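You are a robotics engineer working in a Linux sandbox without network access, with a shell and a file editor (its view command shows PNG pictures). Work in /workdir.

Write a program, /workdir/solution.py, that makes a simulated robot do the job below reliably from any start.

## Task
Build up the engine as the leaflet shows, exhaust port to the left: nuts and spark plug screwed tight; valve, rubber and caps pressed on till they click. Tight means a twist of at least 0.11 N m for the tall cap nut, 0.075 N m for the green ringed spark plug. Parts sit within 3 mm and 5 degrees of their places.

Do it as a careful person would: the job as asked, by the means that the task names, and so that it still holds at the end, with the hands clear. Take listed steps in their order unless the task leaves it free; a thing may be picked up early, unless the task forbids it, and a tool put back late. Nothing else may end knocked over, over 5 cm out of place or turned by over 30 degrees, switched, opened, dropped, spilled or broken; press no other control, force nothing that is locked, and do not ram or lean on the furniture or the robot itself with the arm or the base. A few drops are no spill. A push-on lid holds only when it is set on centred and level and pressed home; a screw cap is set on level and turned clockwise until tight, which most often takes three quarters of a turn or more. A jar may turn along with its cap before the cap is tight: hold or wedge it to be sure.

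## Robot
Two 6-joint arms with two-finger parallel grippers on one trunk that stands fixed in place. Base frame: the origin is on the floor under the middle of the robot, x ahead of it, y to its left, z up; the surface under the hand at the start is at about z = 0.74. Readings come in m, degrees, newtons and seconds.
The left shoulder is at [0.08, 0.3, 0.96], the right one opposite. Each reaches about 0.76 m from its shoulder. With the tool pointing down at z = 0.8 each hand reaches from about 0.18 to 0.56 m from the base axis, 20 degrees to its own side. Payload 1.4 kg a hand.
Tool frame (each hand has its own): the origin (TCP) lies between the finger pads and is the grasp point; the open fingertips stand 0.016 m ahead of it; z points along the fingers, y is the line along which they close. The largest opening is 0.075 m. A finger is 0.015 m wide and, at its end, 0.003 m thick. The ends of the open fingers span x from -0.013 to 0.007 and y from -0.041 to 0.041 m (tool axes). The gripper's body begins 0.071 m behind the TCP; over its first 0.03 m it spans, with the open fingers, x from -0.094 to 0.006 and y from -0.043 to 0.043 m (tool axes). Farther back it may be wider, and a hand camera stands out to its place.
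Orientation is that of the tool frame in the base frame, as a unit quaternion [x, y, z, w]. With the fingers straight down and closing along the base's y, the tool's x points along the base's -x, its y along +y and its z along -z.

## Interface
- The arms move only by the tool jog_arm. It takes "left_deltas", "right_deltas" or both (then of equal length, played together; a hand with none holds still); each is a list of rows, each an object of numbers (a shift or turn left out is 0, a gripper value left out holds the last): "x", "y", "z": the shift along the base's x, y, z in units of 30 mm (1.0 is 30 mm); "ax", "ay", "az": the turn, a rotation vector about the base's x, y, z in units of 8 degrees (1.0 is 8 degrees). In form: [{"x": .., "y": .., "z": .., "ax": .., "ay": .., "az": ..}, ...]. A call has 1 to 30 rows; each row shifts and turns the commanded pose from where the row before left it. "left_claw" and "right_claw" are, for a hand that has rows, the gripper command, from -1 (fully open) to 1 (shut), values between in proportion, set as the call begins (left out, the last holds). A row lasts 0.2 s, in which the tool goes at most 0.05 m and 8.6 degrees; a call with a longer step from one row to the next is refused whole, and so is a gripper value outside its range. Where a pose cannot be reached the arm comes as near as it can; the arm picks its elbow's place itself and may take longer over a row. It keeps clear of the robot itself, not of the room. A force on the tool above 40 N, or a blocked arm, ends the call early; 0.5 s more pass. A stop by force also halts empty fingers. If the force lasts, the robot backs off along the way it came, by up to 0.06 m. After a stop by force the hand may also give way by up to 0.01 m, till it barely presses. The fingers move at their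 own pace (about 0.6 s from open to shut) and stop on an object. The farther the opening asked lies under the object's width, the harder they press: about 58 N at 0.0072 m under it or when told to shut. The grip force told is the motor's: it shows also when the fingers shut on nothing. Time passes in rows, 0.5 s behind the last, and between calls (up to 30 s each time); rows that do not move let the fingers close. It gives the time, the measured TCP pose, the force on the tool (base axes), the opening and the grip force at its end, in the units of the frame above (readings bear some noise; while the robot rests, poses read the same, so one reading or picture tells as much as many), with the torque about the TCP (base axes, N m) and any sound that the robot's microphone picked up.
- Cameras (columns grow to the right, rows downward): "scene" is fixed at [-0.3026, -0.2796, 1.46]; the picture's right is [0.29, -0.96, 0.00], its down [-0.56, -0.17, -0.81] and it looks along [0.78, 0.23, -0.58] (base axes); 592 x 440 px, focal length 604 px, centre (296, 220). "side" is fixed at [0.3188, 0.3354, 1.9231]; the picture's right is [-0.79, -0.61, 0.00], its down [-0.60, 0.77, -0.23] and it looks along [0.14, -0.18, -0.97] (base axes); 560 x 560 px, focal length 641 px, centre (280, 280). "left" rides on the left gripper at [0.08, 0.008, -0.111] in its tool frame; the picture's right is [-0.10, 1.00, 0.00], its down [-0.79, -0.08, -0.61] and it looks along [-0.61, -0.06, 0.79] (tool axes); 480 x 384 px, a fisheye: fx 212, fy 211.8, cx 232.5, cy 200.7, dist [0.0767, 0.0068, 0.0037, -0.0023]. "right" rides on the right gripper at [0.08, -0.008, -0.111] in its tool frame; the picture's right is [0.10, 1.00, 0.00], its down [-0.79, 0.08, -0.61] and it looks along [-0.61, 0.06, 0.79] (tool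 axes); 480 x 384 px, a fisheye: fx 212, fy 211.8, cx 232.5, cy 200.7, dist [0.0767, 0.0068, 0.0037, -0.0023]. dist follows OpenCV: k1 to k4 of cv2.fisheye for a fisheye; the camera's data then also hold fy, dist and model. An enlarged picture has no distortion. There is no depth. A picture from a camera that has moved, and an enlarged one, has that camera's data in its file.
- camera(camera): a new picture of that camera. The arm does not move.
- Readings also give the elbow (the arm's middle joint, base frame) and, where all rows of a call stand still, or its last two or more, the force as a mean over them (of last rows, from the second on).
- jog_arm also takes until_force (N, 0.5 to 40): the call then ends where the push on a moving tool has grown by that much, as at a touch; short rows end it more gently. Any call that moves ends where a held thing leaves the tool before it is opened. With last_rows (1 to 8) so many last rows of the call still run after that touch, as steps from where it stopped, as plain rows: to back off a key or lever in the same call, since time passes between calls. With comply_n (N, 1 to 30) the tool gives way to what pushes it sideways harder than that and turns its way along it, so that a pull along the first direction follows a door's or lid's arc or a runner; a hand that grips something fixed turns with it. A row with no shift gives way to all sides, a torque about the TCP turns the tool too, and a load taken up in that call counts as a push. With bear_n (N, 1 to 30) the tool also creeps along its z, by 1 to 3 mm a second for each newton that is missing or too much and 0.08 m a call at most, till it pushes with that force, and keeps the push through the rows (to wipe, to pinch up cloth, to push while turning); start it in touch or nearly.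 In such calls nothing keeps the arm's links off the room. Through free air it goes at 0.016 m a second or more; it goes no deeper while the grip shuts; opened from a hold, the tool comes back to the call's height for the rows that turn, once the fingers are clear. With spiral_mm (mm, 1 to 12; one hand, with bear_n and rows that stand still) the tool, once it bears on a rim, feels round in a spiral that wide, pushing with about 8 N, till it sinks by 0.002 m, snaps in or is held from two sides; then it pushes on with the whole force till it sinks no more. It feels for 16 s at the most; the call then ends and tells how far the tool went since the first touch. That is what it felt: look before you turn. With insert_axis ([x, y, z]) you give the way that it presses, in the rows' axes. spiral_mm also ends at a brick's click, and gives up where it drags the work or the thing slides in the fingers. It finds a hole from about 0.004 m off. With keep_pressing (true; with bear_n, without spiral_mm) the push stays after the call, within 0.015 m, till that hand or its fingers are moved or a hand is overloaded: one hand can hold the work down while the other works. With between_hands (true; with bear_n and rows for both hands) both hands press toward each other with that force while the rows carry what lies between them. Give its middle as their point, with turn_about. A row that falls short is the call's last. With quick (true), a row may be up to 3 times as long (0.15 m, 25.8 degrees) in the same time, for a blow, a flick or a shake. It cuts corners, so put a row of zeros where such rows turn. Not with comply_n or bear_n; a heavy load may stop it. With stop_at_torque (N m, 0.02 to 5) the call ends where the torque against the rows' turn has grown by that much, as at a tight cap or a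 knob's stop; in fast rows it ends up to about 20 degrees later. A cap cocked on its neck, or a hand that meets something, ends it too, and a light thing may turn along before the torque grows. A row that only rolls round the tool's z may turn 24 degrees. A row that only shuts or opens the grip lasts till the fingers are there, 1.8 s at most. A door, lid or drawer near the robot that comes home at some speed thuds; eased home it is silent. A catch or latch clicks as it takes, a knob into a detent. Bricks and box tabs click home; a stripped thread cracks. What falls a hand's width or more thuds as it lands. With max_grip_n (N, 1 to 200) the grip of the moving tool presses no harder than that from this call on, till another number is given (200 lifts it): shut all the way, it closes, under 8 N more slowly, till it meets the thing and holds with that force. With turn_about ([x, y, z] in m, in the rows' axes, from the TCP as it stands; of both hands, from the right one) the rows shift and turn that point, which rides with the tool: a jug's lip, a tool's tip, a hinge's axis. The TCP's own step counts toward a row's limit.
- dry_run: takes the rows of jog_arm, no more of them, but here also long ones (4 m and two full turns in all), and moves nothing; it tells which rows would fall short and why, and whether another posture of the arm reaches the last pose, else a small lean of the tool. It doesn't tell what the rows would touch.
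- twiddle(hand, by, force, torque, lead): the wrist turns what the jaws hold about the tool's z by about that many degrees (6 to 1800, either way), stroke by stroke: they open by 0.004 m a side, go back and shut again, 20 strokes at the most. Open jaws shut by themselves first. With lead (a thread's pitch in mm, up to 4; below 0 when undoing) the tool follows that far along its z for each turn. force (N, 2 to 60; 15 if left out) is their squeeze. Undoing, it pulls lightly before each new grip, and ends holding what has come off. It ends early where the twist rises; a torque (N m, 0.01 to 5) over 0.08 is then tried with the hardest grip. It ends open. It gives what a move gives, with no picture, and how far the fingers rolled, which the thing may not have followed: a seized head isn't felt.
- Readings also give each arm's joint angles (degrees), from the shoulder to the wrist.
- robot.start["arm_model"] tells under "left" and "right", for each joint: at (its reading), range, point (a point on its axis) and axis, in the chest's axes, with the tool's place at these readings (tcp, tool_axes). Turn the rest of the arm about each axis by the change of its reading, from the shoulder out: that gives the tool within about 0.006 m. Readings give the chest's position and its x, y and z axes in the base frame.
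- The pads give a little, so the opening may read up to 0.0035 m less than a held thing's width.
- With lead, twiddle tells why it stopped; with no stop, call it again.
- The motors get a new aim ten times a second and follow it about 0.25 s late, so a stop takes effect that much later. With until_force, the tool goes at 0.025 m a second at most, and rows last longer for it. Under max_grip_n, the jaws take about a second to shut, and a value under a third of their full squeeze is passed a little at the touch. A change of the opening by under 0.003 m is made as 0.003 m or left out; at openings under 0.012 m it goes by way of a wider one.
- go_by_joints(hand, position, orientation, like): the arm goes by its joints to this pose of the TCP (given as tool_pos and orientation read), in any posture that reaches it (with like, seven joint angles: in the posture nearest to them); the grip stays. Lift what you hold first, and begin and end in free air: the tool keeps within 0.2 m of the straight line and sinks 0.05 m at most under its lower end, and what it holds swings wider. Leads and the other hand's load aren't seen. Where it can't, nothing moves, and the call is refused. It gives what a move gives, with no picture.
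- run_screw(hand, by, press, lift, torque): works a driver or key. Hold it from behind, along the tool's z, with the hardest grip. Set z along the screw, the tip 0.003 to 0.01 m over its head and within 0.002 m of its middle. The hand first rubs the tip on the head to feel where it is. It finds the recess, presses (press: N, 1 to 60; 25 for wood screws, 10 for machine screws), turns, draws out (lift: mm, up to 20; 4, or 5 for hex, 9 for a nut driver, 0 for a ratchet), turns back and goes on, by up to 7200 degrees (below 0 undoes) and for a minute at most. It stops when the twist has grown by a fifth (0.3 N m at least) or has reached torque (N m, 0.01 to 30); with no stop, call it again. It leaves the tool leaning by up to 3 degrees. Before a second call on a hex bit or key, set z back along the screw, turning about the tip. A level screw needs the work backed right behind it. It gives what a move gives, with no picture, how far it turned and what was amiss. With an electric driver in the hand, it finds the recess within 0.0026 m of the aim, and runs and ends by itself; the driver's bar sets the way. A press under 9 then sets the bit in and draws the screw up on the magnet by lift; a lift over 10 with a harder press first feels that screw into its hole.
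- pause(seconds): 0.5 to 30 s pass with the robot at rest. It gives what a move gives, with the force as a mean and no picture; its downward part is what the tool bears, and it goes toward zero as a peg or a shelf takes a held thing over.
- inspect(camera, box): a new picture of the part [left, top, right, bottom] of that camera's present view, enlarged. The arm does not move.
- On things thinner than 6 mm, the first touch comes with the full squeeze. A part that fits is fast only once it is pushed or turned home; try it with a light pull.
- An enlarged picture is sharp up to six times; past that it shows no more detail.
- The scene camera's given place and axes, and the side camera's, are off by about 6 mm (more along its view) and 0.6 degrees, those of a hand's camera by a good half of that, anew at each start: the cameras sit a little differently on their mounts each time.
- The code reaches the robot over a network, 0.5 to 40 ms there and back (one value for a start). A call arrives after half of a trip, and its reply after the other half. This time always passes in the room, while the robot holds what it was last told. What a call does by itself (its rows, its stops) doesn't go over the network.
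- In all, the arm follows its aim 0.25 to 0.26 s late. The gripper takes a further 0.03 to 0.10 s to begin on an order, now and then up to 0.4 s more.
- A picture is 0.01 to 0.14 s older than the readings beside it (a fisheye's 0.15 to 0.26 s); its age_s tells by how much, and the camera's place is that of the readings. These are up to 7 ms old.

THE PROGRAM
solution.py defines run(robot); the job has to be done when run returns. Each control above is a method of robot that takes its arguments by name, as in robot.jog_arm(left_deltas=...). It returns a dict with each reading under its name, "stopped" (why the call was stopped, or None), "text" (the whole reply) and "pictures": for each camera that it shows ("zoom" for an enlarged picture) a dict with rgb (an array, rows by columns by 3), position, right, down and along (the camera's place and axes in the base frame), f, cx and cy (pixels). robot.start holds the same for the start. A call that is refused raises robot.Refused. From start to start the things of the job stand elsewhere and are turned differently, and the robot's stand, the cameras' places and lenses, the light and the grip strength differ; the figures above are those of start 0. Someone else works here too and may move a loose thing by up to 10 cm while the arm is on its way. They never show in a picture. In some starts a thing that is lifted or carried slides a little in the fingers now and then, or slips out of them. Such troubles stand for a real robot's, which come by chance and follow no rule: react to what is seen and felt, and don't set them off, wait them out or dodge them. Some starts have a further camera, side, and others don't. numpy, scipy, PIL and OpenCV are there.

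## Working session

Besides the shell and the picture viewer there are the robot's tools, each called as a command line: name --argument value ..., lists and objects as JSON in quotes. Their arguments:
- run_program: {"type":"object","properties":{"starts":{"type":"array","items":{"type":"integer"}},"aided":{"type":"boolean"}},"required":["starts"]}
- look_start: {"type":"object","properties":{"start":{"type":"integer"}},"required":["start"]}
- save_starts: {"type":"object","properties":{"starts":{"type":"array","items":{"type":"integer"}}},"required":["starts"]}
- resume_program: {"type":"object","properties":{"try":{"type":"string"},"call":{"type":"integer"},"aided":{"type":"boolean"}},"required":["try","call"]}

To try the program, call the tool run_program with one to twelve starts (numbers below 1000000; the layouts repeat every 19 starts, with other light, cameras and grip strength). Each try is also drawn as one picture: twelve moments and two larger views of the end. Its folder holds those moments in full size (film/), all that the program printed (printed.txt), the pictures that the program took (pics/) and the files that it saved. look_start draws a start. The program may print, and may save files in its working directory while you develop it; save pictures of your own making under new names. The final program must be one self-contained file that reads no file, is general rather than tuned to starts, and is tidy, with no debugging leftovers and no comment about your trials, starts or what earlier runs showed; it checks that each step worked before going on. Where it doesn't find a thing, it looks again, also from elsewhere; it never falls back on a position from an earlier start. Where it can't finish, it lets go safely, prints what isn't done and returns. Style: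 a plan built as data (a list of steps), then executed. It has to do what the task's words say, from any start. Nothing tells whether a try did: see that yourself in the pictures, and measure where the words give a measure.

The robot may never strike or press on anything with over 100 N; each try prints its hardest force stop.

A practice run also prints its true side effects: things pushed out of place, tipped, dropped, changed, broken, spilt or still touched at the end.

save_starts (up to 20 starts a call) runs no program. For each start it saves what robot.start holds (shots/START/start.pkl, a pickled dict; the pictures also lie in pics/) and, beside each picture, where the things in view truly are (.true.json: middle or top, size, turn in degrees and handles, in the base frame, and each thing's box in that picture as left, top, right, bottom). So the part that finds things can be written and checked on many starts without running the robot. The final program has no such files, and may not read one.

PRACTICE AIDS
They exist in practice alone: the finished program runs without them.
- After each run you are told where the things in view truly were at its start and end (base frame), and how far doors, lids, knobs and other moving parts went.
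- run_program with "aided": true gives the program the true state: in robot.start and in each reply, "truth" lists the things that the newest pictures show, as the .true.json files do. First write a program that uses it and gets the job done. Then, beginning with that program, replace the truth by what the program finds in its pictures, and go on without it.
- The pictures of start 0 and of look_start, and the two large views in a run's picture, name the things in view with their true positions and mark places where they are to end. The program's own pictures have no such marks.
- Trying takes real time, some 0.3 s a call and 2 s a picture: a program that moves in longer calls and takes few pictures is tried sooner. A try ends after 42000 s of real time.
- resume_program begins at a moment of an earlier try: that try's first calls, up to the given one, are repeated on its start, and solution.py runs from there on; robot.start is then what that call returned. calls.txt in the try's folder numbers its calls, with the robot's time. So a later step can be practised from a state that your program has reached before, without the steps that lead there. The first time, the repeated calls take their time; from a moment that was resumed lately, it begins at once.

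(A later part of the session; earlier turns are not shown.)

```bash
cd /workdir; ls; wc -l src/*.py
```

```text
bak
dev
pics
runs
shots
solution.py
src
start0
   278 src/a_geometry.py
   260 src/b_shapes.py
   267 src/c_vision.py
   154 src/d_linkage.py
   448 src/e_arm.py
   185 src/f_start.py
   293 src/g_parts.py
   263 src/gr_finder.py
    54 src/gs_survey.py
   272 src/h_skills.py
  2474 total
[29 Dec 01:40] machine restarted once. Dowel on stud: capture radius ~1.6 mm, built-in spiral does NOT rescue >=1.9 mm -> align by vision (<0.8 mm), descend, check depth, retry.
dev/lay9.py: hard-coded layout 9 + plan() helper for physics tests. src/h_skills.py: take / line_up / insert.
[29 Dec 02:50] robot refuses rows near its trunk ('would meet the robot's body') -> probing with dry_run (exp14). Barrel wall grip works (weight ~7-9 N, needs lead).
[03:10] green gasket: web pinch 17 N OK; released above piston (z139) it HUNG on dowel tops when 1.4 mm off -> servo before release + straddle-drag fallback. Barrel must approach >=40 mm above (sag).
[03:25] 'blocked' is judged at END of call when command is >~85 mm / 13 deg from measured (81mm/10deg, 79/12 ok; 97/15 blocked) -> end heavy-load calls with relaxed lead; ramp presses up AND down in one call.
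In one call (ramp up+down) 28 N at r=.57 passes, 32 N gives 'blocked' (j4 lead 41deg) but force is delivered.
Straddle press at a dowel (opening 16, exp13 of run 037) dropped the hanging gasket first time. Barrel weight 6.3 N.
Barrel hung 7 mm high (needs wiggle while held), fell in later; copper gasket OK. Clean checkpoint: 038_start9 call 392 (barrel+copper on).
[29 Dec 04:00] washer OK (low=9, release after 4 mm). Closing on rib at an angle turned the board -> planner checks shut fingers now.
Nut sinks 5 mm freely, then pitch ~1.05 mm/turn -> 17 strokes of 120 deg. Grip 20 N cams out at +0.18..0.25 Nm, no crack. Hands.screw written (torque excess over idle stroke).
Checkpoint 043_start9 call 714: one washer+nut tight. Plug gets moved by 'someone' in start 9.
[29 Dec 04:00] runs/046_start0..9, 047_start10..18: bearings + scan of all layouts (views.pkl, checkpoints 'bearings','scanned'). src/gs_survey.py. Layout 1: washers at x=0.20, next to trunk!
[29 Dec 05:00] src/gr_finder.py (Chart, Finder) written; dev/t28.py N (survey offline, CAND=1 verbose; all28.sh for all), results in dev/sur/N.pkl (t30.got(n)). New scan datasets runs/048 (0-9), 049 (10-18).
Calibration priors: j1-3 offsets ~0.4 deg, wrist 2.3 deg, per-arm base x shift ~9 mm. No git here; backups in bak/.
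```

```bash
cd /workdir; cat src/gr_finder.py src/gs_survey.py
```

```text
# ---------------------------------------------------------------- telling things by their colour and outline

# Redness, yellowness and brightness, each less that of the bench.
HUES = [("bench", 0, 0, -0.15), ("grey", -0.2, -0.15, 0), ("grey", -0.05, 0, -1.5), ("wood", 0.03, 0.21, 0.1),
        ("wood", -0.02, 0.09, 0.65), ("yellow", 0.03, 0.5, 0), ("copper", 0.29, 0.33, 0), ("green", -0.6, 0.1, 0),
        ("red", 0.35, -0.08, -0.1), ("scarlet", 0.85, 0.1, -0.1)]
HUE_SCALE = np.array([9, 9, 1.3], np.float32)


def fill(canvas, pixels):
    outline = cv2.convexHull(np.round(np.clip(pixels, -2e4, 2e4) * 8).astype(np.int32))
    cv2.fillConvexPoly(canvas, outline, 1, shift=3)


def bench_tint(views, cells):
    """The commonest colour that these views show at points of the bench."""
    samples = []
    for view in views:
        shown = cells[view.inside(view.project(cells))]
        columns, rows = view.project(shown[unhidden(view.eye(), shown, view.covers)]).astype(int).T
        samples.append(tint(view.soft[rows, columns]))
    samples = np.vstack(samples)
    samples = samples[thinned(len(samples), 1500)]
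    alike = np.linalg.norm(samples[:, None, :2] - samples[:, :2], axis=2) < 0.06
    warm = samples[:, :2].sum(1) > np.quantile(samples[:, :2].sum(1), 0.1) + 0.15
    return np.median(samples[alike[np.argmax(alike.sum(1) * (0.3 + warm))]], axis=0)


class Chart:
    """A view at half size, sorted by colour, with masks for what is accounted for."""

    def __init__(self, view, bench, room):
        self.view = view
        colour = tint(cv2.resize(view.soft, None, fx=0.5, fy=0.5, interpolation=cv2.INTER_AREA)) - np.float32(bench)
        apart = np.array([np.sum(((colour - np.float32(hue[1:])) * HUE_SCALE) ** 2, -1) for hue in HUES])
        shares = np.exp(apart.min(0) - apart)
        self.shares = collections.defaultdict(float)
        for hue, share in zip(HUES, shares / shares.sum(0)):
            self.shares[hue[0]] += share
        self.masks = collections.defaultdict(self.blank)
        self.paint(self.masks["bench"], apply(room.engine.T, level(list(itertools.product(*zip(*BENCH))), 0)))
        for *centre, radius in view.limbs:
            self.paint(self.masks["blind"], centre + radius * 1.3 * np.vstack([np.eye(3), -np.eye(3)]))
        for body in view.covers + [room.trunk] + room.bodies:
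            self.add(body)

    def blank(self):
        return np.zeros(self.shares["bench"].shape, np.uint8)

    def pixels(self, points):
        return (self.view.project(points) - 0.5) / 2

    def paint(self, canvas, points):
        """Fill the outline of the convex solid with these corners, as far as it is ahead of the camera."""
        camera = self.view.frame.world()
        depth = (points - camera[:3, 3]) @ camera[:3, 2] - 0.01
        near, far = points[depth <= 0], points[depth > 0]
        share = depth[depth > 0, None] / (depth[depth > 0, None] - depth[depth <= 0])
        if len(far):
            cuts = far[:, None] + share[..., None] * (near - far[:, None])
            fill(canvas, self.pixels(np.vstack([far, cuts.reshape(-1, 3)])))

    def add(self, body):
        T = body.world()
        for corners, colour in zip(body.shape.hulls, body.shape.colours):
            self.paint(self.masks[colour if colour in ("wood", "red") else "blind"], apply(T, corners))

    def evidence(self, hues):
        """Up to 0.5 where a thing of these colours shows, down to -0.5 where it does not."""
        wide, narrow = ({name: change(self.masks[name], np.ones((5, 5), np.uint8)) for name in ("wood", "red", "blind")}
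                        for change in (cv2.dilate, cv2.erode))
        share = sum(self.shares[hue] * (1 - wide.get(hue, 0)) for hue in hues)
        if hues is GREY:
            share = share + 0.5 * self.shares["bench"] * (narrow["wood"] | narrow["red"])
        return np.where(wide["blind"] | (1 - self.masks["bench"]), -0.04, share - 0.5).astype(np.float32)

    def shows(self, points):
        """The share of the points that are in plain sight."""
        inside = self.view.inside(self.view.project(points))
        columns, rows = np.round(self.pixels(points[inside])).astype(int).T
        return np.sum(self.masks["blind"][rows, columns] == 0) / len(points)


class Finder:
    """Finds things in a set of views, and adds them to the room."""

    def __init__(self, room, views):
        self.room, self.charts, self.hands = room, [], list(dict.fromkeys(view.frame.parent for view in views))
        for view in views:
            self.charts.append(Chart(view, view.arm.bench, room))

    def add(self, body):
        self.room.bodies.append(body)
        for chart in self.charts:
            chart.add(body)

    def best_charts(self, point, radius, most=3):
        """The charts, one for each place of the camera, that show a ball best."""
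        ring, worths = point + level(np.vstack([polygon(0.75 * radius, 8), [0, 0]]), 0), {}
        for chart in self.charts:
            share, view = chart.shows(ring), chart.view
            worth = share ** 3 / max(view.pixel_size(point), radius / 100) * unit(view.eye() - point)[2]
            if share > 0.3 and worth > worths.get(view.frame.parent, (0,))[0]:
                worths[view.frame.parent] = worth, chart
        ranked = sorted(worths.values(), key=lambda item: -item[0])
        return [chart for worth, chart in ranked[:most] if worth > 0.2 * ranked[0][0]]

    def spots(self, sort, most):
        """Where there are patches of a sort's colour that could be a thing of that sort."""
        size, found = np.sort(sort.shape.high - sort.shape.low), []
        for chart in self.charts:
            patches = cv2.morphologyEx((chart.found > 0.1).astype(np.uint8), cv2.MORPH_OPEN, np.ones((2, 2), np.uint8))
            _, _, stats, middles = cv2.connectedComponentsWithStats(patches)
            for area, pixel in zip(stats[1:, 4], middles[1:] * 2 + 0.5):
                point = chart.view.on_level(pixel, TABLE + size[0] / 2)
                point = chart.view.on_level(pixel, self.room.floor(point[None])[0] + size[0] * 0.7)
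                share = area * (2 * chart.view.pixel_size(point)) ** 2 / (size[1] * size[2])
                if 0.08 < share < 4 and area > 8:
                    found.append((min(share, 0.5, 1 / share) / chart.view.pixel_size(point) ** 0.3, point))
        spots, points, worth = [], np.array([point for _, point in found]), np.array([worth for worth, _ in found])
        while len(spots) < most and worth.any():
            near = np.linalg.norm(points[:, None] - points, axis=2) < 0.004 + 0.4 * sort.shape.radius
            group = near[np.argmax(near @ worth * (worth > 0))] * worth
            spots.append(group @ points / group.sum())
            worth[group > 0] = 0
        return spots

    def weigh(self, charts, shape, poses, slack):
        """Shift each pose to where the shape's upper faces best cover its colour. Gives the areas and poses."""
        centre = np.mean([apply(T, shape.middle) for T in poses], 0)
        centre[2] = min(centre[2], TABLE + 0.045)
        cell = max(shape.radius / 16, 0.7 * MM)
        half, reach, patches, results = 26, math.ceil(slack / cell), [], []
        steps = np.arange(-half - reach, half + reach + 1) * cell
        grid = centre + np.stack(np.broadcast_arrays(steps, steps[:, None], 0.0), -1)
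        for chart in charts:
            patch = cv2.remap(chart.found, chart.pixels(grid).astype(np.float32), None, cv2.INTER_LINEAR, borderValue=-0.04)
            patches.append(patch * np.float32(unit(chart.view.eye() - centre)[2] * cell ** 2 / len(charts)))
        ends = np.cumsum([len(hull) for hull in shape.hulls])[:-1]
        for T in poses:
            corners, total = apply(T, shape.corners), 0
            upper = np.split(shape.distance(shape.corners + T[2, :3] * MM) > 0.3 * MM, ends)
            for chart, patch in zip(charts, patches):
                eye = chart.view.eye()
                flat = eye + (corners - eye) * (centre[2] - eye[2]) / np.minimum(corners[:, 2:] - eye[2], -0.02)
                whole, tops = np.zeros((2, 2 * half + 1, 2 * half + 1), np.uint8)
                for pixels, top in zip(np.split((flat - centre)[:, :2] / cell + half, ends), upper):
                    fill(whole, pixels)
                    if top.any():
                        fill(tops, pixels[top])
                total = total + cv2.matchTemplate(patch, np.float32(0.25 * whole + 0.75 * tops), cv2.TM_CCORR)
            area, shift = best_shift(total, cell)
            results.append((area, shifted(T, [*shift, 0])))
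        return sorted(results, key=lambda result: -result[0])

    def candidates(self, charts, sort, spot):
        """The likeliest poses near a spot, each with the area that it accounts for and whether it lies flat."""
        shape, step = sort.shape, (5 if sort.shape.radius > 0.05 else 10) * DEG

        def placed(rests, point, sink=0.0):
            poses = [shifted(T, point * [1, 1, 0]) for rest in rests for T in sort.turned(rest, step)]
            return [shifted(self.room.dropped(shape, T), (sort.lift - sink) * Z) for T in poses]

        def best(poses, slack):
            first = self.weigh(charts, shape, poses, slack)
            other = [item for item in first if angle(first[0][1][:3, 0] + 2 * first[0][1][:3, 2],
                                                     item[1][:3, 0] + 2 * item[1][:3, 2]) > 50 * DEG]
            return first[:1] + other[:1]

        found = []
        for rest in sort.rests:
            middle = spot
            for slack in (0.008 + 0.6 * shape.radius, 0.3 * shape.radius)[:1 + (shape.radius > 0.1)]:
                middle = apply(best(placed([rest], middle), slack)[0][1], shape.middle)
            for sink in {0.0, sort.lift}:
                found += [(area, T, True) for area, T in best(placed([rest], middle, sink), 0.2 * shape.radius)]
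        middle = apply(max(found, key=lambda item: item[0])[1], shape.middle)
        floors = self.room.floor(middle + level(polygon(shape.radius, 12), 0))
        if sort.slants and floors.max() > TABLE:
            found += [(area, T, False) for area, T in best(placed(sort.slants, middle), 0.3 * shape.radius)]
        if floors.max() > TABLE + 0.02:
            steep = [T for T in sort.rests + sort.slants if T[2, 2] > 0.7]
            for sink in (0.012, 0.027):
                found += [(area, T, False) for area, T in best(placed(steep, spot, sink), 0.6 * shape.radius)]
        return found

    def refine(self, charts, body, flat):
        """Fit a body's edges. Gives the share of them that were found, and their number."""
        views = [chart.view for chart in charts]
        hands, pairs = [view.frame.parent for view in views], [(view, body) for view in views]
        before, covers = [hand.T for hand in hands], self.room.bodies
        slack, tilt = 0.003 + 0.04 * body.shape.radius, (0.7 if flat else 8) * DEG
        body.doubt((slack, slack, 0.0003 if flat else 0.004), (tilt, tilt, 6 * DEG), np.eye(3))
        free = [body] + [hand.doubt(0.6 * MM, 1e-4) for hand in hands]
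        fit(pairs, free, covers, slack, 200)
        results = np.array(fit(pairs, free, covers, MM, 200))
        for hand, T in zip(hands, before):
            hand.T = T
        return results[:, 0] @ results[:, 1] / max(results[:, 1].sum(), 1), results[:, 1].mean()

    def clashes(self, body, others):
        inside = apply(body.T, (body.shape.skin[:, :3] + body.shape.middle) / 2)
        return any(np.mean(other.shape.distance(apply(inv(other.world()), inside)) < 0) > 0.05 for other in others)

    def judge(self, sort, spot, hint=None):
        """The best thing of a sort near a spot or at a hinted pose, or None."""
        charts, shape = self.best_charts(spot, sort.shape.radius), sort.shape
        if not charts:
            return None
        full = 0.35 * np.prod(np.sort(shape.high - shape.low)[1:])

        def tried(T, flat):
            body = Part(sort, T)
            match, count = self.refine(charts, body, flat)
            area = self.weigh(charts, shape, [body.T], 1e-6)[0][0] / full
            body.flat, body.merit = flat, 0.5 + (match - 0.5) * min(count / 50, 1) + 0.2 * np.clip(area, 0, 1.5) + 0.03 * flat
            body.support = (match - 0.4) * count ** 0.5 + 3 * area + 0.3 * flat
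            trace('  cand', sort.name, apply(inv(self.room.engine.T), body.centre()) * 1000, angle(body.T[:3, 2], Z) / DEG, flat, area, match, count, body.merit, body.support)
            return body

        found = self.candidates(charts, sort, spot) if hint is None else [(1.0, hint, True)]
        most = max(area for area, _, _ in found)
        bodies = [tried(T, flat) for area, T, flat in found if area > 0.25 * most > 0]
        solid = [body for body in self.room.bodies if body.name != "block"]
        bodies = [body for body in bodies if body.merit > 0.74 and not self.clashes(body, solid)]
        if bodies:
            best = max(bodies, key=lambda body: body.merit)
            twins = [best.T @ twin for twin in sort.twins]
            twins = [T for T in twins if not best.flat or any(abs(T[2, 2] - rest[2, 2]) < 0.1 for rest in sort.rests)]
            return max([best] + [tried(T, best.flat) for T in twins], key=lambda body: body.support)
        return None

    def find(self, wanted, hints=()):
        """Look for things of sorts that share their colours; the list names a sort once for each thing.

        Hints are pairs of a sort and a pose at which it is likely to be."""
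        wanted, found = list(wanted), []
        for chart in self.charts:
            chart.found = chart.evidence(wanted[0].hues)
        results = [self.judge(sort, apply(T, sort.shape.middle), T) for sort, T in hints if sort in wanted]
        results += [self.judge(sort, spot) for sort in dict.fromkeys(wanted)
                    for spot in self.spots(sort, 2 + 2 * len(wanted))]
        for body in sorted(filter(None, results), key=lambda body: -body.merit):
            if not self.clashes(body, found):
                trace(' found', body.name, apply(inv(self.room.engine.T), body.centre()) * 1000, angle(body.T[:3, 2], Z) / DEG, body.merit, body.kind in wanted)
            if body.kind in wanted and not self.clashes(body, found):
                wanted.remove(body.kind)
                found.append(body)
                self.add(body)
        return found

    def align(self, bodies):
        """Make the places of the camera agree with each other on the big things."""
        engine = self.room.engine
        pairs = [(chart.view, body) for body in [engine] + bodies
                 for chart in self.best_charts(body.centre(), 0.7 * body.shape.radius, len(self.hands))]
        free = [hand.doubt(1.5 * MM, 0.25 * DEG) for hand in self.hands]
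        for body in bodies:
            body.T = pose((*body.T[:2, 3], TABLE), rot(Z * heading(body.T[:3, 0])))
            free.append(body.doubt((0.003, 0.003, 1e-5), (1e-5, 1e-5, 0.02)))
        trace('align', np.array(fit(pairs, free, self.room.bodies, 4 * MM, 250))[:, 0])


# ---------------------------------------------------------------- finding the things on the bench

class Survey(Eyes):
    """Looking over the bench."""

    def bench_cells(self):
        grid = np.array(list(itertools.product(np.arange(-0.54, 0.53, 0.025), np.arange(-0.25, 0.33, 0.025))))
        cells = apply(self.engine.T, level(grid, 0.01))
        return cells[(cells[:, 0] > 0.18) & (self.engine.shape.distance(level(grid, 0.014)) > 0.003)]

    def scan(self, cells, times, earlier, far=(0.33, 0.45)):
        """Stop by stop, the pictures that show each of these points from so many sides.

        The camera shuns the places in the list of earlier ones, and adds its own to it."""
        wanted, tries, sides = np.full(len(cells), times), np.zeros(len(cells)), []
        apart = np.linalg.norm(cells[:, None] - cells, axis=2)

        def want(eyes):
            return sum(6 * np.exp(-np.sum((eyes - eye) ** 2, 1) / 0.12 ** 2) for eye in earlier)

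        for _ in range(6 * times):
            worth = wanted * (tries < times)
            if worth.sum() < max(len(cells) / 30, 1):
                return
            chosen = np.argmax((apart < 0.2) @ worth * (worth > 0))
            target = cells[chosen]
            tries[apart[chosen] < 0.09] += 1
            arm = min(self.arms, key=lambda one: norm(one.linkage.foot - target))
            arm.other.park()
            covers = self.covers(arm) + [self.room.trunk]
            if not arm.face(target, far, (45, 90), want, lambda eye: unhidden(eye, target[None], covers)[0]):
                continue
            views = [arm.picture(target, 0.3)]
            earlier.append(views[0].eye())
            way = earlier[-1] - cells
            local = apply(inv(views[0].frame.world()), cells)
            todo = (wanted > 0) & (np.linalg.norm(way, axis=1) < 0.55) & (unit(way)[:, 2] > 0.6)
            todo &= np.all(np.abs(local[:, :2]) < local[:, 2:] * [1.3, 1.0], axis=1)
            for side in sides:
                todo &= np.sum(side * unit(way), 1) < math.cos(15 * DEG)
            todo[todo] = unhidden(earlier[-1], cells[todo], covers + views[0].covers)
            sides.append(np.zeros_like(cells))
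            while todo.any() and len(views) < 9:
                gain = (apart < 0.1) @ (todo * 1.0) * todo
                if gain.max() < 6 and len(views) > 1:
                    break
                views.append(arm.picture(cells[todo & (apart[gain.argmax()] < 0.1)].mean(0), 0.11))
                shown = todo & views[-1].inside(views[-1].project(cells), 25)
                wanted[shown] -= 1
                sides[-1][shown] = unit(way[shown])
                todo[shown], todo[gain.argmax()] = False, False
            yield views
```

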